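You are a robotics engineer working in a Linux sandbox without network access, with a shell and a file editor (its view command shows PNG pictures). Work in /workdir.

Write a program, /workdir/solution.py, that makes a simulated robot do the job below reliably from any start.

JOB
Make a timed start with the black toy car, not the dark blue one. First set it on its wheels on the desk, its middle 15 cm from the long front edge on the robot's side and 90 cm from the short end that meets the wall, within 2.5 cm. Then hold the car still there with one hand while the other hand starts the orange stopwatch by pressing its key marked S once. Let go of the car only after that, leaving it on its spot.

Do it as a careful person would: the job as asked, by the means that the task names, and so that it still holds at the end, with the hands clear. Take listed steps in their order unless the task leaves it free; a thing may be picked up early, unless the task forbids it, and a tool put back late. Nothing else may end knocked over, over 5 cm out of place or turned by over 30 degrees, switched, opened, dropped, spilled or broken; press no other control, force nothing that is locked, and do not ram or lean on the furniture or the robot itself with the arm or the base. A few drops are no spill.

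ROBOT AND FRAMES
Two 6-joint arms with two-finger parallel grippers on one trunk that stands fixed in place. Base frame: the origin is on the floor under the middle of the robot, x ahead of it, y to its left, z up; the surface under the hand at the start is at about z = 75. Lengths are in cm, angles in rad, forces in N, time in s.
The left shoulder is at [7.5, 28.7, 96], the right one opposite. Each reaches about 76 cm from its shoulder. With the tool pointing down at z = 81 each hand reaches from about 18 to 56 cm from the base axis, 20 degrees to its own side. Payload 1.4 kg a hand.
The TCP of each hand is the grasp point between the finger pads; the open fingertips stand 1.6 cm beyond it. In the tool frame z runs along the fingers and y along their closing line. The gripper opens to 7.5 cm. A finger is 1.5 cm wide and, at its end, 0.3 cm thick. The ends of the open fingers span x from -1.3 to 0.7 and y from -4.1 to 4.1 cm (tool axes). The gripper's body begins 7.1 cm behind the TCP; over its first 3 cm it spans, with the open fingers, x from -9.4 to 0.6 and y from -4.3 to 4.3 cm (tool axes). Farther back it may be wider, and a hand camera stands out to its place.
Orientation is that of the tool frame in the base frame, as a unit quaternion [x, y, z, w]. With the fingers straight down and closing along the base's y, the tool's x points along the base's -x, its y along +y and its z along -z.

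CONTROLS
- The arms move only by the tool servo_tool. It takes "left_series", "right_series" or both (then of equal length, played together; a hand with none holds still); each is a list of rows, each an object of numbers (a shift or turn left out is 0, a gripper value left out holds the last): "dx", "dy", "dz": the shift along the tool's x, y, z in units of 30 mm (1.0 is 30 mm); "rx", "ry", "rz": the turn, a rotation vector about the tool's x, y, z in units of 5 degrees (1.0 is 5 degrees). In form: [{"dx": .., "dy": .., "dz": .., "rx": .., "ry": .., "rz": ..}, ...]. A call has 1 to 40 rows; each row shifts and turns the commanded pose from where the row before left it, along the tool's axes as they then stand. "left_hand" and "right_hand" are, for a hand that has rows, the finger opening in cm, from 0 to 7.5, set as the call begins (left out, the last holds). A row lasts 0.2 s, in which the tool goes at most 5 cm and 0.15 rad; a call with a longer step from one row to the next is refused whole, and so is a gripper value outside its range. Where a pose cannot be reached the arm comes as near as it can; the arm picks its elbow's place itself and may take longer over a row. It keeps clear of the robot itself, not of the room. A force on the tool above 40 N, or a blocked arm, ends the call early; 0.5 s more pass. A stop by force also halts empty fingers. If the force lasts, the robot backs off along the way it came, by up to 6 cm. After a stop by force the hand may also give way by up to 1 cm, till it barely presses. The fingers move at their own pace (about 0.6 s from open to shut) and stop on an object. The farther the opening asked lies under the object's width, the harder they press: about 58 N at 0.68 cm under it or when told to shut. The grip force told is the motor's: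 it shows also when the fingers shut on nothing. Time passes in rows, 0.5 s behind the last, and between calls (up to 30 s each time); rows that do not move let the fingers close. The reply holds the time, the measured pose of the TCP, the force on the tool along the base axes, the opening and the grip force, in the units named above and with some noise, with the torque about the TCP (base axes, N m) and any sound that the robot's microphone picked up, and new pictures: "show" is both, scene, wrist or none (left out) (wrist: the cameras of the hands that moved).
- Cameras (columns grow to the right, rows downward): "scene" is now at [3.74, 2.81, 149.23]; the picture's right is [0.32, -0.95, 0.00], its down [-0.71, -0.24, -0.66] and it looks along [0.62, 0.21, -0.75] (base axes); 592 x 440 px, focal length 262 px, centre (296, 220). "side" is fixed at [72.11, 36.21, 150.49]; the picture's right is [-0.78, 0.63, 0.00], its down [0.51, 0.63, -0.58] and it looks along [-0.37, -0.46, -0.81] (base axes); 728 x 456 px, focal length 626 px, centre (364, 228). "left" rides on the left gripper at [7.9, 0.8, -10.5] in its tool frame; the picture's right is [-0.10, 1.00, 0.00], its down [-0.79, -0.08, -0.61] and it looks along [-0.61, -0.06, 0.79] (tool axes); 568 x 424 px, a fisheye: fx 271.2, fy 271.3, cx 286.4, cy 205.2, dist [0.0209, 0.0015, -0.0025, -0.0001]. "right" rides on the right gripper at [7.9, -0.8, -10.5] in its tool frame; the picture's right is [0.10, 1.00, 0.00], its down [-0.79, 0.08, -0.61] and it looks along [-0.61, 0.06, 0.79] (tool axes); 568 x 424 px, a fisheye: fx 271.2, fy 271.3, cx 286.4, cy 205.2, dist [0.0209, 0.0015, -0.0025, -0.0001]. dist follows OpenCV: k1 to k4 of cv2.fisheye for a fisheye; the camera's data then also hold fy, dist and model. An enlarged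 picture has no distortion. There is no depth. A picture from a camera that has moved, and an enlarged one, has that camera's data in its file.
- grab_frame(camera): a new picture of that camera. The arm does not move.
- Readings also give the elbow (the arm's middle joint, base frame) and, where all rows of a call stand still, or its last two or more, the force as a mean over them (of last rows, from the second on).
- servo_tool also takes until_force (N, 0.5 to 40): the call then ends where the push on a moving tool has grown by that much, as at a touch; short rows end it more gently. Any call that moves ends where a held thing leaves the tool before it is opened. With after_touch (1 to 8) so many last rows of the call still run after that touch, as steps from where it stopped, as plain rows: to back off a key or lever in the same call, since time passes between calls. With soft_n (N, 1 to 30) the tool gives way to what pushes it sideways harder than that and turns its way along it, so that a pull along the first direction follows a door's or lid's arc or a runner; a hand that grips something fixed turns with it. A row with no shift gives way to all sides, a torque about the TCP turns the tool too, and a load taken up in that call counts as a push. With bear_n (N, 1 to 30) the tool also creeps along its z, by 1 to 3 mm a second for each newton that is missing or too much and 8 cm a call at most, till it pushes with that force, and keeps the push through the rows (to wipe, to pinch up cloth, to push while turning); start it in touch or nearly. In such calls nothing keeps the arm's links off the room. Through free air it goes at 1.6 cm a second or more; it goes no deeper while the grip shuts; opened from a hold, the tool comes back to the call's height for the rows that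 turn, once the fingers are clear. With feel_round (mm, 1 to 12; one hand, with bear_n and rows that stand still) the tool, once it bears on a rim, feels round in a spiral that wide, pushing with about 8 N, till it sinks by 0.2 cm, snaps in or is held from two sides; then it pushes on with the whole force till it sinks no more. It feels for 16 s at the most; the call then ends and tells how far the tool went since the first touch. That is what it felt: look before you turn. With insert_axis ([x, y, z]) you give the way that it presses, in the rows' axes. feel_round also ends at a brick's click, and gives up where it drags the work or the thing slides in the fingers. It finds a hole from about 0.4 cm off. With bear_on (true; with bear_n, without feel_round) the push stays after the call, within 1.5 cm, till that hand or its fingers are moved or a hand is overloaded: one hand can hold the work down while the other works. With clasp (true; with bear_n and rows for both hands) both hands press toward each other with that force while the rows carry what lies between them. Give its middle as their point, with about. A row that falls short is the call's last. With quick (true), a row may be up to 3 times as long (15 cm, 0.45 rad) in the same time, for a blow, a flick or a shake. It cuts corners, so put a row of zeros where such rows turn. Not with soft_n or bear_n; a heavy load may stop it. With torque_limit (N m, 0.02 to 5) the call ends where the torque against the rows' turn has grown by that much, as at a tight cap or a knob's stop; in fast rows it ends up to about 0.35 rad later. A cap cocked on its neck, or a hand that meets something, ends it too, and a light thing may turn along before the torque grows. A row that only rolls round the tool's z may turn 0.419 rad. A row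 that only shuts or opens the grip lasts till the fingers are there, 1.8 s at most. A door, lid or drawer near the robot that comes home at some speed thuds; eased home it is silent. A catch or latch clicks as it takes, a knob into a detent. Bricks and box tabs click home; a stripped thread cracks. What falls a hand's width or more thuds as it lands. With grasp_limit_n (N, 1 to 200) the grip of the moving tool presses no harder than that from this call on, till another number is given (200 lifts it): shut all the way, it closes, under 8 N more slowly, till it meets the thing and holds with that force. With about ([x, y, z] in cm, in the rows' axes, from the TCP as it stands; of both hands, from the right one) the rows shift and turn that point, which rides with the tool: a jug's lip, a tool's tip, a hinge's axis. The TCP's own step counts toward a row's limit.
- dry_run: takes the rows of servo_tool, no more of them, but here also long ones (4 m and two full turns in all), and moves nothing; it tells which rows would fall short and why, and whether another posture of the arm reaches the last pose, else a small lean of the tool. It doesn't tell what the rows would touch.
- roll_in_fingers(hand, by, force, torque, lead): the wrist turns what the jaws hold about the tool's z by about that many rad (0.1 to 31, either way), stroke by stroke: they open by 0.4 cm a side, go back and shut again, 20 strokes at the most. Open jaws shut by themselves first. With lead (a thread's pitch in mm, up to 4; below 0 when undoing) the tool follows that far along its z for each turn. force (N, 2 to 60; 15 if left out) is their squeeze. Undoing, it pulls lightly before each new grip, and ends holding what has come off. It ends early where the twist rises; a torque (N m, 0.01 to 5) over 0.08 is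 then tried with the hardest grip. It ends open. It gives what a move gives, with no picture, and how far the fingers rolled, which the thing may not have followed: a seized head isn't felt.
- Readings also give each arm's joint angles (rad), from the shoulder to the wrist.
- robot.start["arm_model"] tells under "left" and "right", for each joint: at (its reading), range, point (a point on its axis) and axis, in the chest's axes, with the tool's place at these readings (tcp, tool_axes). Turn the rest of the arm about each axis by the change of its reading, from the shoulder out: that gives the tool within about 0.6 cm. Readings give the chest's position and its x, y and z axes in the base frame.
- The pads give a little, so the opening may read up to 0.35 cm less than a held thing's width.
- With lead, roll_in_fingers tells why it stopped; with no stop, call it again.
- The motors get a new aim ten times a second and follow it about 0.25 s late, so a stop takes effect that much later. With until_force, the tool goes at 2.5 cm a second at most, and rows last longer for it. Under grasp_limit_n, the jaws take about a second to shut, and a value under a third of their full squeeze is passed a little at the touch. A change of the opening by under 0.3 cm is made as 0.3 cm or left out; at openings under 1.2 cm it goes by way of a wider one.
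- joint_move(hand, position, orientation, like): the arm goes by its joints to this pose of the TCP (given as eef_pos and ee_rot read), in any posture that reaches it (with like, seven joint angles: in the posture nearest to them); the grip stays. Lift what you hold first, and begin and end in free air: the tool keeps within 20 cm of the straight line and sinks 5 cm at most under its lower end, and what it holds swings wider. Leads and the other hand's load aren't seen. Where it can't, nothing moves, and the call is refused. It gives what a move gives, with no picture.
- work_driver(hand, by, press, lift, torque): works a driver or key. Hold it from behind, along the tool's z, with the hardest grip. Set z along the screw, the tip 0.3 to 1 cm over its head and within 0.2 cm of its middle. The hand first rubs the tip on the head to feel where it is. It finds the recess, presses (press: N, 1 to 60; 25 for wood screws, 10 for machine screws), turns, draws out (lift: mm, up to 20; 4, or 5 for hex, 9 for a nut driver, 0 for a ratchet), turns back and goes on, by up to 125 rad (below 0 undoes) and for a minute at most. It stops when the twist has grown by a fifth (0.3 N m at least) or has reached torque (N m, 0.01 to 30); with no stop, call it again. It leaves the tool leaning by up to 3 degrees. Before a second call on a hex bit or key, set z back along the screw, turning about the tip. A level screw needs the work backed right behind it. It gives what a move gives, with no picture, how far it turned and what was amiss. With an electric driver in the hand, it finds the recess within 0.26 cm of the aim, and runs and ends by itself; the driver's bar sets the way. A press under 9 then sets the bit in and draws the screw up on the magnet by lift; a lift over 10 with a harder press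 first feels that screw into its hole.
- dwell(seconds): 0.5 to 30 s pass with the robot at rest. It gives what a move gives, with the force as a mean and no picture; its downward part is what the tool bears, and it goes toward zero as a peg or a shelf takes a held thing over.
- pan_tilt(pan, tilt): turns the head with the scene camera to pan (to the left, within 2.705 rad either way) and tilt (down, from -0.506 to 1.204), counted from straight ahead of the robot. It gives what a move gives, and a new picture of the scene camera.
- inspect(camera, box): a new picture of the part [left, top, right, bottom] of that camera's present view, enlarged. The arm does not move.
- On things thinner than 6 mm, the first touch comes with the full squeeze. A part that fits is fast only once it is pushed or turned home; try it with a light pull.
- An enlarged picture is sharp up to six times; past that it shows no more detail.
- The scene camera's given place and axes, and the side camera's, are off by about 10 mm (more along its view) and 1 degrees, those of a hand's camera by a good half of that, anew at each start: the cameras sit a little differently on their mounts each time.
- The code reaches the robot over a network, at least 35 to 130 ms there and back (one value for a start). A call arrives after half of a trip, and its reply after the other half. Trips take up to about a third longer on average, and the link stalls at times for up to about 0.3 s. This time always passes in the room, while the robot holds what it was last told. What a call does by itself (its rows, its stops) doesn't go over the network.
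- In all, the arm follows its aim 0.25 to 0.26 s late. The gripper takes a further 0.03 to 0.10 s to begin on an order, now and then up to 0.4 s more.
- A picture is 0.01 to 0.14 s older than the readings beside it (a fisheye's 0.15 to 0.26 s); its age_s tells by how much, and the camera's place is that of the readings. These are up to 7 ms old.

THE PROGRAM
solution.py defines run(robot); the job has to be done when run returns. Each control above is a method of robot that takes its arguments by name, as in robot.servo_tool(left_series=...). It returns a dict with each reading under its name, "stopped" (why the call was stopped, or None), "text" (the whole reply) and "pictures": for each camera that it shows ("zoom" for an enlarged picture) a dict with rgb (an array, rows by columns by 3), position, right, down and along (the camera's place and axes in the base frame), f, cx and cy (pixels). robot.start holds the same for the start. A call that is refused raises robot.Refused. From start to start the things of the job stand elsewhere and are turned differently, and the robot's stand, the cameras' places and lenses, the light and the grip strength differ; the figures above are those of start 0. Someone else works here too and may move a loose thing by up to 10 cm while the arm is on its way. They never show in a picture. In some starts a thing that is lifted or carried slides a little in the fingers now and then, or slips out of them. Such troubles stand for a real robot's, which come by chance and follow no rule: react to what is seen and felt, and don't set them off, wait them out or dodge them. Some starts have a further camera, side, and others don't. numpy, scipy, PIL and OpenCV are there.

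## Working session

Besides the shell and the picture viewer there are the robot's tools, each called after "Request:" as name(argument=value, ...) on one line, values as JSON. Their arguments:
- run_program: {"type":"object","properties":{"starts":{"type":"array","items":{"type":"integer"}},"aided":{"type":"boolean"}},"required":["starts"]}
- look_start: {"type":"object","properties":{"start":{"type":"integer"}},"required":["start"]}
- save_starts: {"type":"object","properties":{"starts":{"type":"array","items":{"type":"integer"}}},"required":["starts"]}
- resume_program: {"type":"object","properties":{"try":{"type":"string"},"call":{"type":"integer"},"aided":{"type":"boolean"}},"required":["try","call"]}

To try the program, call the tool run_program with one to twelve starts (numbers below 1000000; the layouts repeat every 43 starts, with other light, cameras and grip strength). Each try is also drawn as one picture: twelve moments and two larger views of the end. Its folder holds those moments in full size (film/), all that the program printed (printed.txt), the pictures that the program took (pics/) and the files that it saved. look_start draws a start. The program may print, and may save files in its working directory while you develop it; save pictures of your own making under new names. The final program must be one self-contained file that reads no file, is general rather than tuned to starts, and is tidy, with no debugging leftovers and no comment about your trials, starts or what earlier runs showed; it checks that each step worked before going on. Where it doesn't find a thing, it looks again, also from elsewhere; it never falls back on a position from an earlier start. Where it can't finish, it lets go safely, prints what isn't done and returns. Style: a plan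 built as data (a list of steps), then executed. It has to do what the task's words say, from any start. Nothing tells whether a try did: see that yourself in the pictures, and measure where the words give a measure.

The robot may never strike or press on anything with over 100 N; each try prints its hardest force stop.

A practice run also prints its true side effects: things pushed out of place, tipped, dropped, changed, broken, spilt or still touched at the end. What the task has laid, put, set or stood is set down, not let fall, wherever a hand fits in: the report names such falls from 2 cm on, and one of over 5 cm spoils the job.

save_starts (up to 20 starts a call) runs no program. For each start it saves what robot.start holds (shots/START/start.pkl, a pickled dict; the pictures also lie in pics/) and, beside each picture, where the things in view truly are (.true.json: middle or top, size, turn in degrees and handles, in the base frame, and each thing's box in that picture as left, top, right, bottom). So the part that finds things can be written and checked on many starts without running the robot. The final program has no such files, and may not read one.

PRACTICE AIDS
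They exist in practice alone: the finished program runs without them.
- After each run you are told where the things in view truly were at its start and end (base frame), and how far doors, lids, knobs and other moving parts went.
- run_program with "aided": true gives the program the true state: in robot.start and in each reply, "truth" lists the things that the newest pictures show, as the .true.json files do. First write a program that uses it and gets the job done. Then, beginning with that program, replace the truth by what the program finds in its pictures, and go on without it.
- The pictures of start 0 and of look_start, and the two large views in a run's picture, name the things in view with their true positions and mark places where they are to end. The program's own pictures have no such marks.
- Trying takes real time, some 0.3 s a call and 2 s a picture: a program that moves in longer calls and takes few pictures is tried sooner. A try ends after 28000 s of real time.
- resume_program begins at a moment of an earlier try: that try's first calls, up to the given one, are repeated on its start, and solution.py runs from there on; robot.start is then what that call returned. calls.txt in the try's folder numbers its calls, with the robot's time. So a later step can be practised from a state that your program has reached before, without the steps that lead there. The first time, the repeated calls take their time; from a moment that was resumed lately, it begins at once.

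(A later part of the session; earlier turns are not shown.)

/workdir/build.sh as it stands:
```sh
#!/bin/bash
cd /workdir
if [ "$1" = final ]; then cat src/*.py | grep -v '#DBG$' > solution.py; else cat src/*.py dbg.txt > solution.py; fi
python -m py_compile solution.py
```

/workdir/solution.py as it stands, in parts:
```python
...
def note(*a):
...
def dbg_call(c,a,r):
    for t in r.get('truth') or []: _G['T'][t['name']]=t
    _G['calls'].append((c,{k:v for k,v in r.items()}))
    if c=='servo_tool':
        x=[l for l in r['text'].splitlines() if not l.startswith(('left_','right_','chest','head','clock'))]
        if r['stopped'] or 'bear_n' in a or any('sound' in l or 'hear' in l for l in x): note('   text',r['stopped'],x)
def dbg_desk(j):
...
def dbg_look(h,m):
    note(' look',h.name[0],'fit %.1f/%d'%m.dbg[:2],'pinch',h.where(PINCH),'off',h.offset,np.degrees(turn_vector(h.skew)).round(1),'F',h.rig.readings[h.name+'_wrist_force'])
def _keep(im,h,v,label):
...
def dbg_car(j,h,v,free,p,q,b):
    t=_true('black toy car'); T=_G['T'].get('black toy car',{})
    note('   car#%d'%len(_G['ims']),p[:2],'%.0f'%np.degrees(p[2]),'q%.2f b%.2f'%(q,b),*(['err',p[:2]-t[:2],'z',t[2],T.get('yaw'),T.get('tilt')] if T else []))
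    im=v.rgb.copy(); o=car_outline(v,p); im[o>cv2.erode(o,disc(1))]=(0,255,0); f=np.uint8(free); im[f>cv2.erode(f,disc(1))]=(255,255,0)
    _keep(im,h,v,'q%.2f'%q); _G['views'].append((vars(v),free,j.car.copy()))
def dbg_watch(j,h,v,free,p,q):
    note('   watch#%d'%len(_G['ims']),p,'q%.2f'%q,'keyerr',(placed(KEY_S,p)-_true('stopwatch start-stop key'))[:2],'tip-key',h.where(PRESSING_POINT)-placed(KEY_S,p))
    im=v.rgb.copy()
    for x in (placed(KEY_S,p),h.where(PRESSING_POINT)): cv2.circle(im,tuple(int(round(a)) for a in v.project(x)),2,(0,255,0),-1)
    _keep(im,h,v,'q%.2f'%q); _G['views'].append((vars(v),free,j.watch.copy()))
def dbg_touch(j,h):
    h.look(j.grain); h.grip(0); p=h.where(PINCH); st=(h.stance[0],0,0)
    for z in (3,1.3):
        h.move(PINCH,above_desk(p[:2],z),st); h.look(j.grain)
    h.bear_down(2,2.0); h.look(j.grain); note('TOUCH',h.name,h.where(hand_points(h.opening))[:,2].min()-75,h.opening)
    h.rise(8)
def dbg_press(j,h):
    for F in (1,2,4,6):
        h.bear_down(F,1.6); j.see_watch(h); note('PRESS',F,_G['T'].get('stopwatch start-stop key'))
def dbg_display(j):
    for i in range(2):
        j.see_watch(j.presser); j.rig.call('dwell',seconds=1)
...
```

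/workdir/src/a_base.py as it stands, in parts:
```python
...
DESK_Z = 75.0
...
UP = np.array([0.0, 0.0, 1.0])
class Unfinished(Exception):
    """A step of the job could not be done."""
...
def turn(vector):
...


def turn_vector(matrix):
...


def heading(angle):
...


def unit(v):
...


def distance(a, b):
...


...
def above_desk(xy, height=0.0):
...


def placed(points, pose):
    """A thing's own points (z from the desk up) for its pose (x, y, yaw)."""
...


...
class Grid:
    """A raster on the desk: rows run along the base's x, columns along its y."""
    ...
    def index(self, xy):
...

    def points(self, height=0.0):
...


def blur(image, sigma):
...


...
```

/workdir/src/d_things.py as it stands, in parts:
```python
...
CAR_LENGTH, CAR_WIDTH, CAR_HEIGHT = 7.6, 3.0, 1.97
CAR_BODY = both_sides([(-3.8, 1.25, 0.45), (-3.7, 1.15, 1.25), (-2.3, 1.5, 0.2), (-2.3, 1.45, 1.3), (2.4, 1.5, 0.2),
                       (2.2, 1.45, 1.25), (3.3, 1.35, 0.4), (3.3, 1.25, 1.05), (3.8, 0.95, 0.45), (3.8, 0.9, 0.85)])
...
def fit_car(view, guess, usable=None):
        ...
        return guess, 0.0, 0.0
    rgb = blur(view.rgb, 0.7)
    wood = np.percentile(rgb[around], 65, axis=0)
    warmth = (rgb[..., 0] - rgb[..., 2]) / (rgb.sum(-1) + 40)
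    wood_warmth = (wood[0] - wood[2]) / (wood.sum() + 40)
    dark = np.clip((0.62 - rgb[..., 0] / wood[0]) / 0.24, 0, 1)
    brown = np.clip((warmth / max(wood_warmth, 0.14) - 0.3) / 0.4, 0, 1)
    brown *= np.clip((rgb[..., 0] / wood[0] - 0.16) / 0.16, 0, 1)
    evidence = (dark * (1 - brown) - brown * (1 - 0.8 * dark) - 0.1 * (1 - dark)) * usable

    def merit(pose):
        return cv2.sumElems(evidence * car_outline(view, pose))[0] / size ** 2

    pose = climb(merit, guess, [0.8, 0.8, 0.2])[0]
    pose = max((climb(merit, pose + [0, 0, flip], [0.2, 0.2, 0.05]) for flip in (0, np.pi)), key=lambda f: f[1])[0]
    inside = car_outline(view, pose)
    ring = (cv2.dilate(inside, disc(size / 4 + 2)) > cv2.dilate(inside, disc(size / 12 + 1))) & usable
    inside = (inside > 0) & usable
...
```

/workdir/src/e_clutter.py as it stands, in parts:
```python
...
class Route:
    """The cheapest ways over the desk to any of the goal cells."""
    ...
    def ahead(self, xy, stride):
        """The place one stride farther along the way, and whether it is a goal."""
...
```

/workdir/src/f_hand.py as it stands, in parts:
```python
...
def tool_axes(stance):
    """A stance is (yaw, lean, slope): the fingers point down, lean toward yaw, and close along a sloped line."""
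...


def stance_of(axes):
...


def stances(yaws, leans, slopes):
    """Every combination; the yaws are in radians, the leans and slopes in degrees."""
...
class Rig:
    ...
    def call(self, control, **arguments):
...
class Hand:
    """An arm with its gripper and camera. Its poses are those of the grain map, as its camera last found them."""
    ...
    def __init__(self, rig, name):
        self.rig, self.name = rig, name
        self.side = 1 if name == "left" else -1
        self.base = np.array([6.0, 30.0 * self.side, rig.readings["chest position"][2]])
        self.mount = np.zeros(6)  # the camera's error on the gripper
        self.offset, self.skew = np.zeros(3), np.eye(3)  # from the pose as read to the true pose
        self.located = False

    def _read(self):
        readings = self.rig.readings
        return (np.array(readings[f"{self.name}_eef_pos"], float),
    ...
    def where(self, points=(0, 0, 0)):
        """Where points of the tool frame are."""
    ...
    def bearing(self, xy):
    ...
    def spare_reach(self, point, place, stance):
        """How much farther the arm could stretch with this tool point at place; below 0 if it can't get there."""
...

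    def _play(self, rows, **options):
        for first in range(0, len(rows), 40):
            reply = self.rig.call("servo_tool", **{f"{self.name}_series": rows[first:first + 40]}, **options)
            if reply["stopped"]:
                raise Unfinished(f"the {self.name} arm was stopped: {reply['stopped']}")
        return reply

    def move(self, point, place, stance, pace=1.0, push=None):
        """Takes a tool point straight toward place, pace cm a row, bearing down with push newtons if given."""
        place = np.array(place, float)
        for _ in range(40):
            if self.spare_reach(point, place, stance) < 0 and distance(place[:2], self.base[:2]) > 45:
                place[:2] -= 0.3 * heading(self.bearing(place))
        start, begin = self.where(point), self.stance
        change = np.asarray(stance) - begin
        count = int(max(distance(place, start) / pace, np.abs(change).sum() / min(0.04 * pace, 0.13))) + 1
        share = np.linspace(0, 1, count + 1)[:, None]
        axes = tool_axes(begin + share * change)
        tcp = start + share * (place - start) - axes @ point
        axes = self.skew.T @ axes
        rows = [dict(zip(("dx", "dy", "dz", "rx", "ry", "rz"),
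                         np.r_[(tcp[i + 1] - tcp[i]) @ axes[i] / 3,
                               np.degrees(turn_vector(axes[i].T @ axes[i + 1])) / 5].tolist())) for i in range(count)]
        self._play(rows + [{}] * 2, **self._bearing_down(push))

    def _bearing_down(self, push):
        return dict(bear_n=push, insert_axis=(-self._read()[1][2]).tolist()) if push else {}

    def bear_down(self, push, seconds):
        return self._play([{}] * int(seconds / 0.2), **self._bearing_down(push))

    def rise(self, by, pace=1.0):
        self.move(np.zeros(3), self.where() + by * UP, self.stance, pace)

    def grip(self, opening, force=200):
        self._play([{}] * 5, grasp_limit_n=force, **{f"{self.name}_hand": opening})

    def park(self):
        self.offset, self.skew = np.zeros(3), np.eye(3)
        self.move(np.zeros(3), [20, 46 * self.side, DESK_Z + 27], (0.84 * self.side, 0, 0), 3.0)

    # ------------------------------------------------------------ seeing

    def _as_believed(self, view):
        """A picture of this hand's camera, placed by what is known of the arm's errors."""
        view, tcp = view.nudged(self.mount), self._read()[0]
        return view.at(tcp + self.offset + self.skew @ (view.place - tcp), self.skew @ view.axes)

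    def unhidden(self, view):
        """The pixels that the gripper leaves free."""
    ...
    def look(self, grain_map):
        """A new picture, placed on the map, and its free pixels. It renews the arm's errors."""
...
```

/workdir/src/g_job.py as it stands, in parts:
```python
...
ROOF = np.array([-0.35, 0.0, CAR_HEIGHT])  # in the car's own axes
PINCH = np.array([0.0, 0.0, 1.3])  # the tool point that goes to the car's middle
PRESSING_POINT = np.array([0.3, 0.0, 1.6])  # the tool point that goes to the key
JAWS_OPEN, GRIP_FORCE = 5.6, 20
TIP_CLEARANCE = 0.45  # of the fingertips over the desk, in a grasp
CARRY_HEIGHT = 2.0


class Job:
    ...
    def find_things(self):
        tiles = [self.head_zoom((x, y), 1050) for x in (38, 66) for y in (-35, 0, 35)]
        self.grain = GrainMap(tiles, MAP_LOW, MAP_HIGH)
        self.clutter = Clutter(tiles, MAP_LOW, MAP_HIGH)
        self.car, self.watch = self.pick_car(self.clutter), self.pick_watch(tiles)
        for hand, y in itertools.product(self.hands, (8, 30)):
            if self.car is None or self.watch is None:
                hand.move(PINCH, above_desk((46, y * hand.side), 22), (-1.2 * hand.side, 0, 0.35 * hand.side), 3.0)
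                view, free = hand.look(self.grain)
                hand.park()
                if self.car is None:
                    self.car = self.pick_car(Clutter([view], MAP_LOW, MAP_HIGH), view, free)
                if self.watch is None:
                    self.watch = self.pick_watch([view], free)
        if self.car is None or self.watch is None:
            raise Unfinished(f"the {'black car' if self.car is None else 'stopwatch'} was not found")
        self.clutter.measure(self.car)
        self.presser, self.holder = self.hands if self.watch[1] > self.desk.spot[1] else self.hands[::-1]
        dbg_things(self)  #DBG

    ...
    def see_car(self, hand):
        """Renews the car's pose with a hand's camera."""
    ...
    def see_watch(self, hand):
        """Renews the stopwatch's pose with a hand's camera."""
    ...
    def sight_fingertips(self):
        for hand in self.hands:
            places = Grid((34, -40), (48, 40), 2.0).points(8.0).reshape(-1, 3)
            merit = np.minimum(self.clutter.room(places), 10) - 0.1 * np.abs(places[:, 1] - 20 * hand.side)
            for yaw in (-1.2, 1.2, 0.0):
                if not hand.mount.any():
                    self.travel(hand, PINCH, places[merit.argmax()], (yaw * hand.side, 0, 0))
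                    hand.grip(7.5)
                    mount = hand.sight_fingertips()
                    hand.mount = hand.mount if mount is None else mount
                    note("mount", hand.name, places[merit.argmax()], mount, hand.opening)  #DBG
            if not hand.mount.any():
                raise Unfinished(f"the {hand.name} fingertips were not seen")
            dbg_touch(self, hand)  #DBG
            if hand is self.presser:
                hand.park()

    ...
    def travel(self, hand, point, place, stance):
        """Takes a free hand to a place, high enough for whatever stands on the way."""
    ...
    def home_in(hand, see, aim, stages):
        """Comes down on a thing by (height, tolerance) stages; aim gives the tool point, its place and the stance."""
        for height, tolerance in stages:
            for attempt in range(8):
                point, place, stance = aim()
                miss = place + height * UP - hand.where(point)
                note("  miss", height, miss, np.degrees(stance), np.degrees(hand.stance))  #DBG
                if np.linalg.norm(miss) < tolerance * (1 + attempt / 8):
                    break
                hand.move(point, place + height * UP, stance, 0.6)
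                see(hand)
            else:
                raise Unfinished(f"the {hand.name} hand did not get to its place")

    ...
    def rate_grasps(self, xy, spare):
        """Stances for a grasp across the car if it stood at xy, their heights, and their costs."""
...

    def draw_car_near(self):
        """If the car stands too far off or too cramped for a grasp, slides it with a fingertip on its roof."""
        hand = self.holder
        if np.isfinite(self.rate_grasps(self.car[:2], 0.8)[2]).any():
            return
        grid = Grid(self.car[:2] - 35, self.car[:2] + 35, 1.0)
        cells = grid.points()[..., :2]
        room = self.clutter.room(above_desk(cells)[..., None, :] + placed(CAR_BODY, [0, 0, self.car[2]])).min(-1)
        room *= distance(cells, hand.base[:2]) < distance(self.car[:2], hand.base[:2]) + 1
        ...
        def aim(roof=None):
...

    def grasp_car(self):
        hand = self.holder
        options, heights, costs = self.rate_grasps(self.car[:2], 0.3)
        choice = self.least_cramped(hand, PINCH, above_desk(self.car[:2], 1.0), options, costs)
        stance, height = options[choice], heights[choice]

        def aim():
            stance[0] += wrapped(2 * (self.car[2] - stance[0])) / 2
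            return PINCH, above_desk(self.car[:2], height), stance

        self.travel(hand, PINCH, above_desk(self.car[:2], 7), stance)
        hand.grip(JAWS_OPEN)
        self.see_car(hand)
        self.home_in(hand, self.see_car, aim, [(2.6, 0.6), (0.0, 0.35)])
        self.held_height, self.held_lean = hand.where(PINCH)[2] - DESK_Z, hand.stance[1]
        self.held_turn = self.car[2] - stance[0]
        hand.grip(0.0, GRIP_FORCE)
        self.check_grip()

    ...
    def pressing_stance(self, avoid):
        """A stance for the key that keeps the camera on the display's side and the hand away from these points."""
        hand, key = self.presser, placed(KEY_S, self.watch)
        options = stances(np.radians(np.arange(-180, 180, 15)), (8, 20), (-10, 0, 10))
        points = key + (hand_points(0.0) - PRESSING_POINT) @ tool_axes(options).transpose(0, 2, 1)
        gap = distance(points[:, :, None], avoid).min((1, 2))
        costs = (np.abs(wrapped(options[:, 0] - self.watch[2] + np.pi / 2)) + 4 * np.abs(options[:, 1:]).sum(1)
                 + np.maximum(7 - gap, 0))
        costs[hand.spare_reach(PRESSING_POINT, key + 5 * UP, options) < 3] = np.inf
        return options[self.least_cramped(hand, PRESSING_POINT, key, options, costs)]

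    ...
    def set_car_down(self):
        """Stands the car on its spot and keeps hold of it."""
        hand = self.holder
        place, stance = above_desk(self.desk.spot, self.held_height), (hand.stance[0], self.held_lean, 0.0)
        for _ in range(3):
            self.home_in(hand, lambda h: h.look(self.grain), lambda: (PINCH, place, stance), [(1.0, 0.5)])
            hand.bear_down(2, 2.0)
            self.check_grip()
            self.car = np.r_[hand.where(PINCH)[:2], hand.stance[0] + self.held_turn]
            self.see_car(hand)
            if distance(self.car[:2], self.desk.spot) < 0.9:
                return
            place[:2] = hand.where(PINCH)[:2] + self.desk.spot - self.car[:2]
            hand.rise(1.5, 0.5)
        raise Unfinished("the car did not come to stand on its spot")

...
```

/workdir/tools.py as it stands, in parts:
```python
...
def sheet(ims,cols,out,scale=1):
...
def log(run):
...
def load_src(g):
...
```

Request:
run_program(starts=[0], aided=true)

```text
start 0: the program ran to its end; ended at 125 s after 78 calls; force stops 0; side effects: black car is still touched; picture: runs/007_start0/film.png
truly, at the start (base frame, cm): black toy car middle [68.5, -5.1, 76.2], turned -62.0 degrees; oak desk middle [62.9, -8.5, 37.5], turned 0.0 degrees; stopwatch start-stop key middle [41.2, 13.2, 76.8], slid to -0.0 (shut 0.0, open 0.2); stopwatch reset key middle [38.8, 13.2, 76.8], slid to -0.0 (shut 0.0, open 0.2); portable drive middle [56.2, -8.7, 76.1], turned 79.0 degrees; stopwatch middle [40.0, 15.0, 75.8], turned 0.0 degrees; microphone mute key middle [56.8, 15.5, 92.5], slid to -0.0 (shut 0.0, open 0.2); soft measuring tape middle [35.5, -44.2, 75.7], its own corners [[32.2, -43.9, 75.1], [35.4, -73.0,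 75.0], [36.9, -73.2, 75.0], [32.2, -43.9, 76.7]], 57% lying open; blue toy car middle [58.1, 1.3, 76.2], turned -101.0 degrees; microphone head middle [56.8, 15.5, 87.0], turned to -0.0 degrees (shut 0.0, open 35.0); desk microphone middle [56.8, 15.5, 80.0], turned 0.0 degrees; clay tub lid middle [64.3, -45.0, 81.4], turned 0.0 degrees; clay tub middle [64.3, -45.0, 78.3], turned 0.0 degrees; clear wrapper middle [74.9, -18.4, 75.0], its own corners [[73.2, -23.3, 75.0], [79.0, -21.7, 75.0], [76.7, -13.5, 75.0], [70.9, -15.2, 75.0]], 100% lying open; top right desk drawer middle [47.3, 15.5, 61.4], slid to 0.0 (shut 0.0, open 40.0); thread middle [47.6, -54.8, 74.8]
truly, at the end (base frame, cm): black toy car middle [56.2, -26.5, 76.2], turned -78.0 degrees; oak desk middle [62.9, -8.5, 37.5], turned 0.0 degrees; stopwatch start-stop key middle [41.2, 13.2, 76.8], slid to -0.0 (shut 0.0, open 0.2); black car front right wheel middle [55.7, -29.0, 75.6], turned to 1650.5 degrees (shut 0.0, open 360.0); portable drive middle [56.2, -8.7, 76.1], turned 79.0 degrees; white string middle [72.1, -34.6, 75.1]; clay tub middle [64.3, -45.0, 78.3], turned 0.0 degrees; clear wrapper middle [74.9, -18.4, 75.0], its own corners [[73.2, -23.3, 75.0], [79.0, -21.7, 75.0], [76.7, -13.5, 75.0], [70.9, -15.2, 75.0]], 100% lying open; clay tub lid middle [64.3, -45.0, 81.4], turned 0.0 degrees; soft measuring tape middle [35.5, -44.2, 75.7], its own corners [[32.2, -43.9, 75.1], [35.4, -73.0, 75.0], [36.9, -73.2, 75.0], [32.2, -43.9, 76.7]], 57% lying open; blue toy car middle [58.1, 1.3, 76.2], turned -101.0 degrees; thread middle [47.6, -54.8, 74.8]; blue car rear right wheel middle [57.5, 3.7, 75.6], turned to 2.1 degrees (shut 0.0, open 360.0); thread bobbin middle [78.1, 0.0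, 75.9], turned 0.0 degrees; steel tumbler middle [83.8, -48.0, 82.3], turned 0.0 degrees; small whiteboard middle [81.2, -52.6, 85.6], turned 0.0 degrees
truly, parts that move: stopwatch start-stop key slides from 0 (shut) to 2 (open) mm: -0 at the start, -0 to -0 on the way, -0 at the end; stopwatch reset key slides from 0 (shut) to 2 (open) mm: -0 at the start, -0 to -0 on the way, -0 at the end; microphone mute key slides from 0 (shut) to 2 (open) mm: -0 at the start, -0 to -0 on the way, -0 at the end; microphone head turns from 0 (shut) to 35 (open) degrees: -0 at the start, -0 to -0 on the way, -0 at the end; top right desk drawer slides from 0 (shut) to 400 (open) mm: 0 at the start, 0 to 0 on the way, 0 at the end; blue car rear right wheel turns from 0 (shut) to 360 (open) degrees: 2.1 at the start, 2.1 to 2.1 on the way, 2.1 at the end; blue car front right wheel turns from 0 (shut) to 360 (open) degrees: 2.1 at the start, 2.1 to 2.1 on the way, 2.1 at the end; phone home key slides from 0 (shut) to 2 (open) mm: -0 at the start, -0 to -0 on the way, -0 at the end
```

```bash
cd /workdir && cut -c1-260 runs/007_start0/out.txt; cat > show.py <<'E'
import sys
from tools import *
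I=pickle.load(open(f'runs/{sys.argv[1]}/ims.pkl','rb'))
idx=eval(sys.argv[2]) if len(sys.argv)>2 else range(len(I))
I=[I[i] for i in idx if i<len(I)]
sheet(I,min(5,len(I)),'v/a.png',1)
E
python show.py 007_start0
```

```text
== clear_hands 0.0
== survey_desk 6.9
desk [40.36 -6.31] 0.4218382096146606 {'front': 694, 'wall': 194, 'back': 476, 'free': 189}
== find_things 11.2
candidate [69.66 -4.52  5.24] s0.91 q0.99 b0.11
car [69.66 -4.52  5.24] [68.79 -4.2  76.2 ] watch [40.18 15.79  0.02] [40.14 15.69 75.8 ]
== sight_fingertips 11.2
mount left [34. 30. 83.] None 7.5
mount left [34. 30. 83.] [-0.   -0.   -0.   -0.09  0.24 -0.69] 7.5
 look l fit 7.8/0 pinch [34.01 30.53 83.89] off [-0.24  0.59  0.38] [-1.3  0.1 -0.7] F [0.0, -0.7, 1.3]
 look l fit 7.7/0 pinch [33.98 30.78 77.88] off [-0.19  0.67  0.37] [-1.5  0.1 -0.4] F [-0.1, 0.6, 1.8]
 look l fit 6.9/0 pinch [34.02 30.66 76.34] off [-0.19  0.66  0.34] [-1.5  0.2 -0.4] F [0.8, 1.2, 1.7]
   text None ["left joints allow a turn about the tool's z of: [3.316, -0.873]"]
 look l fit 7.1/0 pinch [34.04 30.69 75.41] off [-0.18  0.67  0.34] [-1.4  0.2 -0.4] F [-0.9, 0.1, 4.8]
TOUCH left 0.10505785055667616 0.0
mount right [ 38. -20.  83.] [ 0.    0.   -0.01 -0.09  0.12 -0.99] 7.5
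 look r fit 8.3/0 pinch [ 38.56 -19.16  83.73] off [0.19 0.69 0.39] [ 1.2 -4.7  1.1] F [-1.2, -1.8, 0.8]
 look r fit 7.3/0 pinch [ 38.24 -19.34  77.69] off [0.2  0.66 0.16] [ 1.2 -4.7  1.2] F [-2.4, -1.5, 1.2]
 look r fit 6.9/0 pinch [ 38.57 -19.13  76.47] off [0.2  0.67 0.2 ] [ 1.2 -4.8  1.3] F [-3.3, 0.0, 0.8]
   text None ["right joints allow a turn about the tool's z of: [2.967, -1.222]"]
 look r fit 6.6/0 pinch [ 38.96 -18.9   75.46] off [0.2  0.7  0.21] [ 1.2 -4.8  1.3] F [-1.5, -0.2, 5.0]
TOUCH right 0.1480717367142006 0.0
== draw_car_near 74.9
 look r fit 6.5/0 pinch [68.88 -3.57 85.7 ] off [-0.4  1.2  1.6] [ 0.9 -4.2  1. ] F [-1.4, -0.3, 1.2]
   car#0 [69.25 -4.27] 299 q0.93 b0.07 err [ 0.46 -0.07] z 76.2 -62.0 0
  miss 3.0 [ 0.19 -0.4  -5.31] [114.1   0.  -44. ] [113.09   0.38 -46.09]
 look r fit 4.9/0 pinch [69.11 -4.16 80.26] off [-0.36  1.09  1.55] [ 0.8 -4.2  1. ] F [-5.4, -2.6, 0.7]
   car#1 [69.22 -4.33] 298 q0.95 b0.09 err [ 0.43 -0.13] z 76.2 -62.0 0
  miss 3.0 [-0.04  0.14  0.13] [114.06   0.   -44.  ] [114.59  -0.5  -43.97]
  miss 0.9 [-0.04  0.14 -1.97] [114.06   0.   -44.  ] [114.59  -0.5  -43.97]
 look r fit 4.6/0 pinch [69.16 -4.13 78.22] off [-0.37  1.06  1.53] [ 0.8 -4.2  1. ] F [-4.2, -1.2, 2.6]
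   car#2 [69.04 -3.72] 296 q0.93 b0.14 err [0.25 0.48] z 76.2 -62.0 0
  miss 0.9 [-0.27  0.73  0.07] [114.6   0.  -46. ] [114.65  -0.43 -43.87]
 look r fit 4.2/0 pinch [69.1  -4.16 77.37] off [-0.2   0.73  1.51] [ 0.8 -4.2  0.7] F [3.1, 1.2, -0.3]
   car#3 [69.31 -4.01] 291 q0.94 b0.13 err [0.52 0.2 ] z 76.2 -62.0 0
  miss 0.9 [0.08 0.48 0.92] [114.29   0.   -46.  ] [114.03   0.11 -45.53]
 look r fit 4.1/0 pinch [68.86 -3.65 77.42] off [-0.23  0.77  1.51] [ 0.8 -4.1  0.8] F [1.0, -0.4, -2.0]
   car#4 [68.77 -3.6 ] 298 q0.95 b0.13 err [0.28 0.1 ] z 76.2 -62.0 0
  miss 0.9 [-0.25  0.35  0.88] [114.78   0.   -44.  ] [114.12   0.39 -45.38]
 look r fit 4.2/0 pinch [68.53 -3.26 77.98] off [-0.25  0.79  1.45] [ 0.8 -4.1  0.8] F [2.4, 0.1, -2.1]
   car#5 [68.74 -3.38] 296 q0.95 b0.13 err [0.25 0.23] z 76.2 -62.0 0
  miss 0.9 [0.06 0.2  0.31] [114.96   0.   -44.  ] [114.59   0.15 -43.59]
   text None ["right joints allow a turn about the tool's z of: [0.524, -0.524]"]
 look r fit 4.1/0 pinch [68.82 -3.07 77.61] off [-0.29  0.77  1.55] [ 0.9 -4.2  0.8] F [-4.2, -1.7, 2.0]
   car#6 [68.67 -3.05] 296 q0.92 b0.14 err [0.18 0.56] z 76.2 -62.0 0
   text None ["right joints allow a turn about the tool's z of: [0.524, -0.524]"]
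 look r fit 4.5/0 pinch [70.34 -6.38 77.38] off [-0.27  1.04  1.66] [ 0.8 -4.4  1. ] F [-4.4, -1.6, 5.5]
   car#7 [70.26 -5.6 ] 290 q0.93 b0.12 err [0.45 0.69] z 76.1 -62.0 0
   text None ["right joints allow a turn about the tool's z of: [0.698, -0.524]"]
 look r fit 4.3/0 pinch [70.76 -9.23 77.36] off [-0.01  1.09  1.76] [ 0.7 -4.7  1. ] F [7.3, 3.5, 4.7]
   car#8 [70.74 -8.46] 288 q0.80 b0.11 err [0.42 0.63] z 76.1 -63.0 0
   text None ["right joints allow a turn about the tool's z of: [0.524, -0.524]"]
 look r fit 5.1/0 pinch [ 69.01 -12.14  77.37] off [0.32 1.09 1.64] [ 0.7 -5.2  1.1] F [6.9, 2.7, 5.4]
   car#9 [ 69.17 -12.03] 290 q0.82 b0.10 err [ 0.62 -0.13] z 76.1 -66.0 0
   text None ["right joints allow a turn about the tool's z of: [0.524, -0.524]"]
 look r fit 6.4/0 pinch [ 67.01 -15.95  77.39] off [0.55 1.02 1.48] [ 0.6 -5.3  1.2] F [3.7, 1.2, 6.0]
   car#10 [ 67.01 -15.91] 288 q0.95 b0.07 err [ 0.54 -0.19] z 76.1 -69.0 0
   text None ["right joints allow a turn about the tool's z of: [3.665, -0.524]"]
 look r fit 6.3/0 pinch [ 64.54 -21.15  77.39] off [0.63 0.84 1.48] [ 0.3 -5.3  1.2] F [6.0, 1.7, 6.0]
   car#11 [ 64.59 -21.12] 284 q0.96 b0.06 err [ 0.58 -0.29] z 76.1 -73.0 0
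   text None ["right joints allow a turn about the tool's z of: [3.665, -0.524]"]
 look r fit 6.1/0 pinch [ 61.24 -25.15  77.41] off [0.59 0.68 1.53] [ 0.  -5.3  1.2] F [5.4, 1.3, 5.4]
   car#12 [ 61.33 -25.17] 282 q0.98 b0.07 err [ 0.59 -0.4 ] z 76.1 -77.0 0
 look r fit 7.8/0 pinch [ 57.2  -26.07  77.46] off [0.48 0.57 1.04] [-0.1 -4.7  1.3] F [1.0, 0.3, -1.1]
   car#13 [ 61.33 -25.17] 282 q0.00 b0.00 err [4.69 0.53] z 76.2 -78.0 0
candidate [ 56.99 -26.05   4.9 ] s0.78 q0.96 b0.06
FAILED the black car is not where it was
END 124.9 78
```

View /workdir/v/a.png

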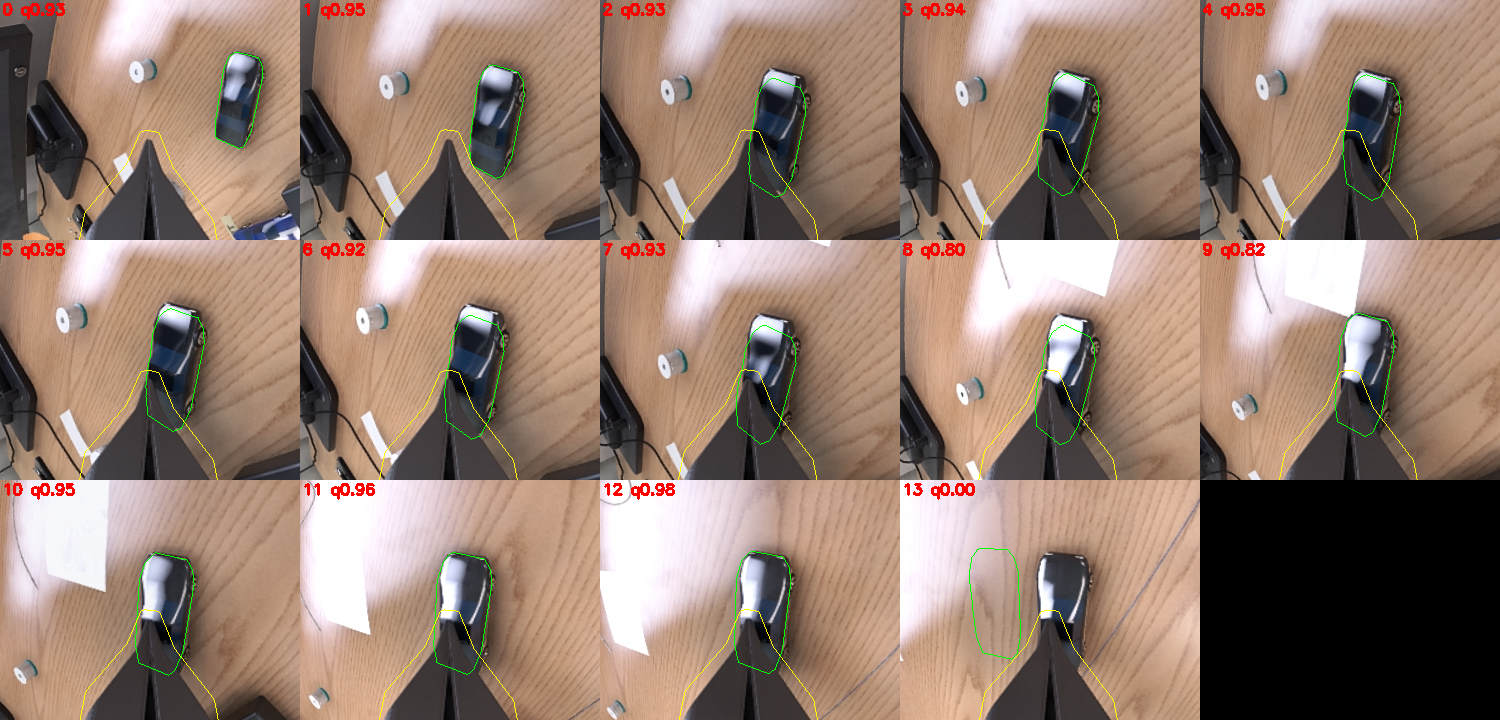

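```bash
cd /workdir && tail -5 runs/007_start0/calls.txt | cut -c1-400; python - <<'E'
from tools import *
load_src(globals())
L=log('007_start0')
class R: pass
for c,r in L[-20:]:
    if c=='servo_tool':
        g=R(); g.readings=r; h=Hand(g,'right')
        print(r['clock'],r['right_eef_pos'],np.degrees(h.stance),r['right_joint angles'],'%.2f'%h.spare_reach(np.zeros(3),h.where(),h.stance),'%.2f'%h.spare_reach(np.zeros(3),h.where()+5*UP,h.stance))
print(L[-4][1]['text'])
E
```

```text
74 117.8 s grab_frame
75 121.2 s servo_tool
76 121.2 s grab_frame
77 124.9 s servo_tool
78 124.9 s grab_frame
95.0 [68.25, -4.8, 76.82] [112.5    1.57 -41.24] [0.454, 1.3, 0.0, 0.836, 0.284, 1.583, -1.524] 1.75 1.60
96.8 [67.97, -4.43, 77.47] [113.     1.38 -39.5 ] [0.461, 1.307, 0.0, 0.777, 0.368, 1.585, -1.525] 1.32 1.06
99.5 [68.28, -4.23, 76.98] [112.96   1.47 -40.5 ] [0.461, 1.325, 0.0, 0.773, 0.337, 1.585, -1.525] 1.27 1.09
102.7 [69.75, -7.76, 76.64] [110.22   0.71 -40.46] [0.407, 1.342, 0.0, 0.752, 0.34, 1.593, -1.531] 1.13 0.98
106.4 [69.91, -10.61, 76.53] [109.29  -0.42 -39.86] [0.368, 1.304, 0.0, 0.833, 0.312, 1.599, -1.546] 1.71 1.57
110.6 [67.95, -13.46, 76.77] [107.24  -0.01 -31.29] [0.333, 1.272, 0.0, 0.798, 0.525, 1.588, -1.541] 1.46 1.08
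114.1 [65.83, -17.12, 77.03] [103.82  -0.1  -24.58] [0.29, 1.222, 0.0, 0.833, 0.66, 1.592, -1.527] 1.77 1.23
117.8 [63.29, -22.09, 77.05] [ 99.73  -0.6  -23.29] [0.222, 1.066, 0.0, 1.14, 0.531, 1.6, -1.524] 4.60 4.01
121.2 [60.02, -25.88, 77.01] [ 96.25  -0.58 -23.91] [0.168, 0.918, 0.0, 1.438, 0.37, 1.607, -1.517] 8.48 7.85
124.9 [56.33, -26.65, 77.66] [ 95.31  -0.76 -12.81] [0.162, 0.901, 0.0, 1.377, 0.642, 1.599, -1.503] 7.57 6.72
clock: 121.2
left_eef_pos: [20.24, 45.94, 102.52]
left_ee_rot: [-0.409, 0.912, 0.006, 0.008]
left_wrist_force: [0.1, -0.8, -0.7]
left_mean force: [-0.73, -0.86, -0.86]
left_ft_torque: [0.04, 0.03, 0.02]
left_gripper_width: 0.0
left_grip_force: 37.9
left_joint angles: [-0.84, -0.059, 0.0, 1.7, 1.482, 1.576, 0.003]
left_elbow: [6.29, 30.3, 122.41]
right_eef_pos: [60.02, -25.88, 77.01]
right_ee_rot: [0.728, -0.654, 0.142, -0.151]
right_wrist_force: [5.4, 1.3, 5.4]
right_mean force: [5.82, 1.87, 5.3]
right_ft_torque: [0.06, -0.14, 0.03]
right_gripper_width: 0.0
right_grip_force: 39.1
right_joint angles: [0.168, 0.918, 0.0, 1.438, 0.37, 1.607, -1.517]
right_elbow: [28.68, -26.09, 112.0]
right joints allow a turn about the tool's z of: [3.665, -0.524]
chest position: [-0.02, 0.0, 96.02]
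chest axes: [[1.0, 0.0, 0.0001], [0.0, 1.0, -0.0001], [-0.0001, 0.0001, 1.0]]
head pan, tilt: [0.0, 1.0]
```

```bash
cd /workdir && python - <<'E'
s=open('src/f_hand.py').read()
a=s.index('    def _play(');b=s.index('    # ------------------------------------------------------------ seeing')
s=s[:a]+'''    def _play(self, rows, **options):
        for first in range(0, len(rows), 40):
            reply = self.rig.call("servo_tool", **{f"{self.name}_series": rows[first:first + 40]}, **options)
            if reply["stopped"]:
                self.command = self._read()
                raise Unfinished(f"the {self.name} arm was stopped: {reply['stopped']}")

    def _follow(self, poses, pace):
        """Commands the TCP straight through these poses, in the terms of the readings, at pace cm a row."""
        rows = []
        for tcp, axes in poses:
            start, begin = self.command[0], stance_of(self.command[1])
            change = stance_of(axes) - begin
            count = int(max(distance(tcp, start) / pace, np.abs(change).sum() / min(0.05 * pace, 0.13))) + 1
            for share in np.arange(1, count + 1) / count:
                here, held = self.command
                self.command = there, turned = start + share * (tcp - start), tool_axes(begin + share * change)
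                row = np.r_[(there - here) @ held / 3, np.degrees(turn_vector(held.T @ turned)) / 5]
                rows.append(dict(zip(("dx", "dy", "dz", "rx", "ry", "rz"), row.tolist())))
        self._play(rows + [{}] * 2)

    def _as_read(self, point, place, stance):
        axes = tool_axes(stance)
        return place - axes @ point - self.offset, self.skew.T @ axes

    def move(self, point, place, stance, pace):
        """Commands a tool point to place, or as far toward it as the arm stretches."""
        place = np.array(place, float)
        for _ in range(40):
            if self.spare_reach(point, place, stance) < 0 and distance(place[:2], self.base[:2]) > 50:
                place[:2] -= 0.3 * heading(self.bearing(place))
        self._follow([self._as_read(point, place, stance)], pace)

    def trim(self, point, place, stance, hop=True):
        """Adds what is still missing to the command. A hop makes the joints' friction act as it did before."""
        (tcp, axes), (now, held) = self._as_read(point, place, stance), self._read()
        tcp, axes = self.command[0] + tcp - now, axes @ held.T @ self.command[1]
        aside = np.r_[1.5 * heading(self.bearing(tcp) + self.side * np.pi / 2), 2.5]
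        self._follow([(tcp + aside, axes)] * hop + [(tcp, axes)], 0.6)

    def rise(self, by, pace):
        """Takes the strain out of the arm, then lifts the hand."""
        if distance(self.command[0], self._read()[0]) > 1.2:
            self._follow([self._read()], 0.5)
        self.move(np.zeros(3), self.where() + by * UP, self.stance, pace)

    def grip(self, opening, force=200):
        self._play([{}] * 5, grasp_limit_n=force, **{f"{self.name}_hand": opening})

    def park(self):
        self.offset, self.skew, self.located = np.zeros(3), np.eye(3), False
        self.move(np.zeros(3), [20, 46 * self.side, DESK_Z + 27], (0.84 * self.side, 0, 0), 3.0)

'''+s[b:]
s=s.replace("        self.located = False\n\n    def _read","        self.located = False\n        self.command = self._read()\n\n    def _read")
open('src/f_hand.py','w').write(s)

s=open('src/g_job.py').read()
s=s.replace("hand.move(point, place + height * UP, stance, 0.6)","hand.trim(point, place + height * UP, stance)")
a=s.index('    def draw_car_near');b=s.index('    def grasp_car')
s=s[:a]+'''    def can_grasp(self, xy, spare):
        return self.rate_grasps(xy, spare)[2].min(-1) < np.inf

    def slide_route(self):
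        """The way from the car to a place where the hand can grasp it."""
        grid = Grid(self.car[:2] - 28, self.car[:2] + 29, 1.0)
        cells, base = grid.points()[..., :2], self.holder.base[:2]
        room = self.clutter.room(above_desk(cells)[..., None, :] + placed(CAR_BODY, [0, 0, self.car[2]])).min(-1)
        room *= distance(cells, base) < max(distance(self.car[:2], base) + 0.5, 70)
        return Route(grid, self.can_grasp(cells, 2.2) & (room > 2.2), room)

    def draw_car_near(self):
        """If the car stands too far off or too cramped for a grasp, slides it with a fingertip on its roof."""
        hand = self.holder
        if self.can_grasp(self.car[:2], 0.8):
            return
        tip = np.array([0.0, -0.3 * hand.side, 1.6])

        def stance_at(place):
            options = stances([hand.bearing(place) - 1.6 * hand.side], [0], hand.side * np.arange(30, 66))
            short = np.maximum(1.5 - hand.spare_reach(tip, place + 2 * UP, options), 0)
            return options[np.argmin(short + np.abs(options[:, 2]))]

        hand.grip(0.0)
        self.travel(hand, tip, placed(ROOF, self.car) + 6 * UP, stance_at(placed(ROOF, self.car)))
        self.see_car(hand)
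        stance = stance_at(placed(ROOF, self.car))
        self.home_in(hand, self.see_car, lambda: (tip, placed(ROOF, self.car), stance), [(2.6, 0.4)])
        hand.trim(tip, placed(ROOF, self.car) - 0.4 * UP, stance, hop=False)
        self.see_car(hand)
        stride = np.zeros(2)
        for _ in range(20):
            before = hand.where(tip)
            place = np.r_[before[:2] + stride, DESK_Z + CAR_HEIGHT]
            push = np.r_[0.6 * heading(hand.bearing(place)), 1.0] * -ROOF_PUSH
            hand.move(tip, place + push, stance_at(place), 0.5)
            self.car[:2] += (hand.where(tip) - before)[:2]
            self.see_car(hand)
            note("  tip-roof", (hand.where(tip) - placed(ROOF, self.car)) @ turn(self.car[2] * UP), stride, hand.where(tip) - before)  #DBG
            if distance(hand.where(tip), placed(ROOF, self.car)) > 1.3:
                raise Unfinished("the fingertip slid off the car's roof")
            if self.can_grasp(self.car[:2], 1.5):
                break
            stride = self.slide_route().ahead(self.car, 3.0)[0] - self.car[:2]
            stride += 0.7 * unit(stride)
        hand.rise(5, 0.6)
        self.see_car(hand)

'''+s[b:]
s=s.replace("CARRY_HEIGHT = 2.0\n","CARRY_HEIGHT = 2.0\nROOF_PUSH = 3.0  # how far the command lies beyond the roof; the stretched arm yields about 1 cm a newton\n")
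s=s.replace("""[(2.6, 0.6), (0.0, 0.35)])
""","""[(2.6, 0.4)])
        hand.trim(*aim(), hop=False)
        self.see_car(hand)
""")
s=s.replace("            hand.bear_down(2, 2.0)\n","            hand.trim(PINCH, place - 1.0 * UP, stance, hop=False)\n")
s=s.replace("(8, 20), (-10, 0, 10))","(12, 25), (-10, 0, 10))").replace("np.array([0.3, 0.0, 1.6])","np.array([0.45, 0.0, 1.6])")
s=s.replace("            dbg_touch(self, hand)  #DBG\n","            hand.look(self.grain)\n")
open('src/g_job.py','w').write(s)

s=open('src/d_things.py').read()
s=s.replace("""    evidence = (dark * (1 - brown) - brown * (1 - 0.8 * dark) - 0.1 * (1 - dark)) * usable
""","""    matt = blur(brown * around, size / 4) / (blur(np.maximum(brown, 1 - dark) * around, size / 4) + 1e-3)
    shine = (1 - dark) * (1 - brown) * (0.7 * matt ** 2 - 0.1)
    evidence = (dark * (1 - brown) - brown * (1 - 0.8 * dark) + shine) * usable
""")
open('src/d_things.py','w').write(s)

s=open('dbg.txt').read()
a=s.index('def dbg_touch');b=s.index('def dbg_display')
s=s[:a]+'''def dbg_press(j,h):
    for F in (0.9,0.4,0.4,0.4,0.5,0.5):
        h._follow([(h.command[0]-F*UP,h.command[1])],0.3); j.see_watch(h); note('PRESS',F,_G['T'].get('stopwatch start-stop key',{}).get('now'))
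'''+s[b:]
s=s.replace("""'off',h.offset,np.degrees(turn_vector(h.skew)).round(1),""","""'cmd',h.command[0]-h._read()[0],np.degrees(turn_vector(h.command[1]@h._read()[1].T)).round(1),""")
s=s.replace("('left_','right_','chest'","('left','right','chest'").replace("if r['stopped'] or 'bear_n' in a or any('sound' in l or 'hear' in l for l in x):","if r['stopped'] or x:")
s=s.replace("free,j.car.copy()))","free,j.car.copy(),np.r_[t[:2],np.radians(T.get('yaw',0))+j.desk.yaw]))").replace("_G['views'].append((vars(v),free,j.watch.copy()))","")
open('dbg.txt','w').write(s)
E
./build.sh
```

```text
(no output)
```

Request:
run_program(starts=[0], aided=true)

```text
start 0: the program ran to its end; ended at 74 s after 46 calls; force stops 0; side effects: black car is still touched; picture: runs/008_start0/film.png
truly, at the start (base frame, cm): black toy car middle [68.5, -5.1, 76.2], turned -62.0 degrees; oak desk middle [62.9, -8.5, 37.5], turned 0.0 degrees; stopwatch start-stop key middle [41.2, 13.2, 76.8], slid to -0.0 (shut 0.0, open 0.2); stopwatch reset key middle [38.8, 13.2, 76.8], slid to -0.0 (shut 0.0, open 0.2); portable drive middle [56.2, -8.7, 76.1], turned 79.0 degrees; stopwatch middle [40.0, 15.0, 75.8], turned 0.0 degrees; microphone mute key middle [56.8, 15.5, 92.5], slid to -0.0 (shut 0.0, open 0.2); soft measuring tape middle [35.5, -44.2, 75.7], its own corners [[32.2, -43.9, 75.1], [35.4, -73.0, 75.0], [36.9, -73.2, 75.0], [32.2, -43.9, 76.7]], 57% lying open; blue toy car middle [58.1, 1.3, 76.2], turned -101.0 degrees; microphone head middle [56.8, 15.5, 87.0], turned to -0.0 degrees (shut 0.0, open 35.0); desk microphone middle [56.8, 15.5, 80.0], turned 0.0 degrees; clay tub lid middle [64.3, -45.0, 81.4], turned 0.0 degrees; clay tub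 middle [64.3, -45.0, 78.3], turned 0.0 degrees; clear wrapper middle [74.9, -18.4, 75.0], its own corners [[73.2, -23.3, 75.0], [79.0, -21.7, 75.0], [76.7, -13.5, 75.0], [70.9, -15.2, 75.0]], 100% lying open; top right desk drawer middle [47.3, 15.5, 61.4], slid to 0.0 (shut 0.0, open 40.0); thread middle [47.6, -54.8, 74.8]
truly, at the end (base frame, cm): black toy car middle [69.1, -6.2, 76.3], turned -65.0 degrees; oak desk middle [62.9, -8.5, 37.5], turned 0.0 degrees; stopwatch start-stop key middle [41.2, 13.2, 76.8], slid to -0.0 (shut 0.0, open 0.2); black car front right wheel middle [69.3, -8.7, 75.5], turned to 124.9 degrees (shut 0.0, open 360.0); black car rear right wheel middle [67.4, -4.6, 75.5], turned to 128.2 degrees (shut 0.0, open 360.0); portable drive middle [56.2, -8.7, 76.1], turned 79.0 degrees; blue toy car middle [58.1, 1.3, 76.2], turned -101.0 degrees; thread bobbin middle [78.1, 0.0, 75.9], turned 0.0 degrees; clear wrapper middle [74.9, -18.4, 75.0], its own corners [[73.2, -23.3, 75.0], [79.0, -21.7, 75.0], [76.7, -13.5, 75.0], [70.9, -15.2, 75.0]], 100% lying open; blue car rear right wheel middle [57.5, 3.7, 75.6], turned to 2.1 degrees (shut 0.0, open 360.0); white bottle cap middle [67.5, 10.0, 76.0], turned 0.0 degrees; monitor power key middle [83.9, 2.0, 86.5], slid to -0.0 (shut 0.0, open 0.2); paper scrap middle [73.7, 15.0, 75.1], its own corners [[70.2, 14.1, 75.1], [75.8, 12.1, 75.1], [77.2, 15.8, 75.1], [71.6, 17.9, 75.0]], 100% lying open; desk microphone middle [56.8, 15.5, 80.0], turned 0.0 degrees; microphone head middle [56.8, 15.5, 87.0], turned to -0.0 degrees (shut 0.0, open 35.0); microphone cord middle [71.8, 19.5, 78.1]
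truly, parts that move: stopwatch start-stop key slides from 0 (shut) to 2 (open) mm: -0 at the start, -0 to -0 on the way, -0 at the end; stopwatch reset key slides from 0 (shut) to 2 (open) mm: -0 at the start, -0 to -0 on the way, -0 at the end; microphone mute key slides from 0 (shut) to 2 (open) mm: -0 at the start, -0 to -0 on the way, -0 at the end; microphone head turns from 0 (shut) to 35 (open) degrees: -0 at the start, -0 to -0 on the way, -0 at the end; top right desk drawer slides from 0 (shut) to 400 (open) mm: 0 at the start, 0 to 0 on the way, 0 at the end; blue car rear right wheel turns from 0 (shut) to 360 (open) degrees: 2.1 at the start, 2.1 to 2.1 on the way, 2.1 at the end; blue car front right wheel turns from 0 (shut) to 360 (open) degrees: 2.1 at the start, 2.1 to 2.1 on the way, 2.1 at the end; top left desk drawer slides from 0 (shut) to 400 (open) mm: 0 at the start, 0 to 0 on the way, 0 at the end
```

```bash
cd /workdir && sed -n '/== draw/,$p' runs/008_start0/out.txt | sed 's/  */ /g' | cut -c1-200; python show.py 008_start0 'range(4,40)'
```

```text
== draw_car_near 47.4
 look r fit 6.6/0 pinch [68.79 -3.49 85.54] cmd [ 0.12 -0.22 -0.93] [-0.2 0.1 0.2] F [-1.1, 0.1, 0.1]
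 car#0 [69.23 -4.23] 298 q0.93 b0.07 err [ 0.46 -0.08] z 76.2 -62.0 0
 miss 2.6 [ 0.26 -0.44 -5.55] [114.14 0. -45. ] [113.28 0.01 -45.56]
 look r fit 4.9/0 pinch [69.57 -4.57 79.78] cmd [-0.2 0.01 -0.75] [-0.1 0.1 -0.3] F [-3.7, -2.2, 2.0]
 car#1 [69.19 -4.27] 298 q0.95 b0.10 err [ 0.42 -0.11] z 76.2 -62.0 0
 miss 2.6 [-0.54 0.61 0.21] [114.14 0. -45. ] [114.76 -0.3 -44.96]
 look r fit 4.8/0 pinch [69.05 -3.84 80.26] cmd [-0.22 -0.07 -1.01] [-0.5 0.5 -0.3] F [-1.8, -1.2, 2.8]
 car#2 [69.19 -4.26] 299 q0.94 b0.09 err [ 0.42 -0.1 ] z 76.2 -62.0 0
 miss 2.6 [-0.03 -0.12 -0.26] [114.14 0. -45. ] [113.9 0.34 -45.5 ]
 look r fit 4.2/0 pinch [69.25 -3.82 77.4 ] cmd [-0.47 -0.24 -1.39] [-0.8 1.3 -0.3] F [-6.3, -3.4, 2.9]
 car#3 [69.39 -4.23] 298 q0.94 b0.12 err [ 0.33 -0.17] z 76.2 -62.0 0
 look r fit 3.7/0 pinch [69.65 -3.71 77.34] cmd [-1.96 -0.76 -2.71] [-1.9 5.2 0. ] F [9.2, 4.1, -0.3]
 car#4 [69.32 -4.17] 301 q0.94 b0.11 err [ 0.25 -0.21] z 76.1 -62.0 0
 tip-roof [ 0.14 0.56 -0.06] [0. 0.] [ 0.43 0.12 -0.06]
 look r fit 4.1/0 pinch [68.97 -6.31 77.29] cmd [-2.08 -1.3 -2.8 ] [-1.9 6.5 -0.5] F [4.3, 3.0, 1.5]
 car#5 [69.84 -5.34] 300 q0.99 b0.10 err [ 0.46 -0.09] z 76.3 -65.0 8
 tip-roof [ 0.76 -1.22 -0.1 ] [-1.22 -3.66] [-0.7 -2.61 -0.04]
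FAILED the fingertip slid off the car's roof
END 73.8 46
```

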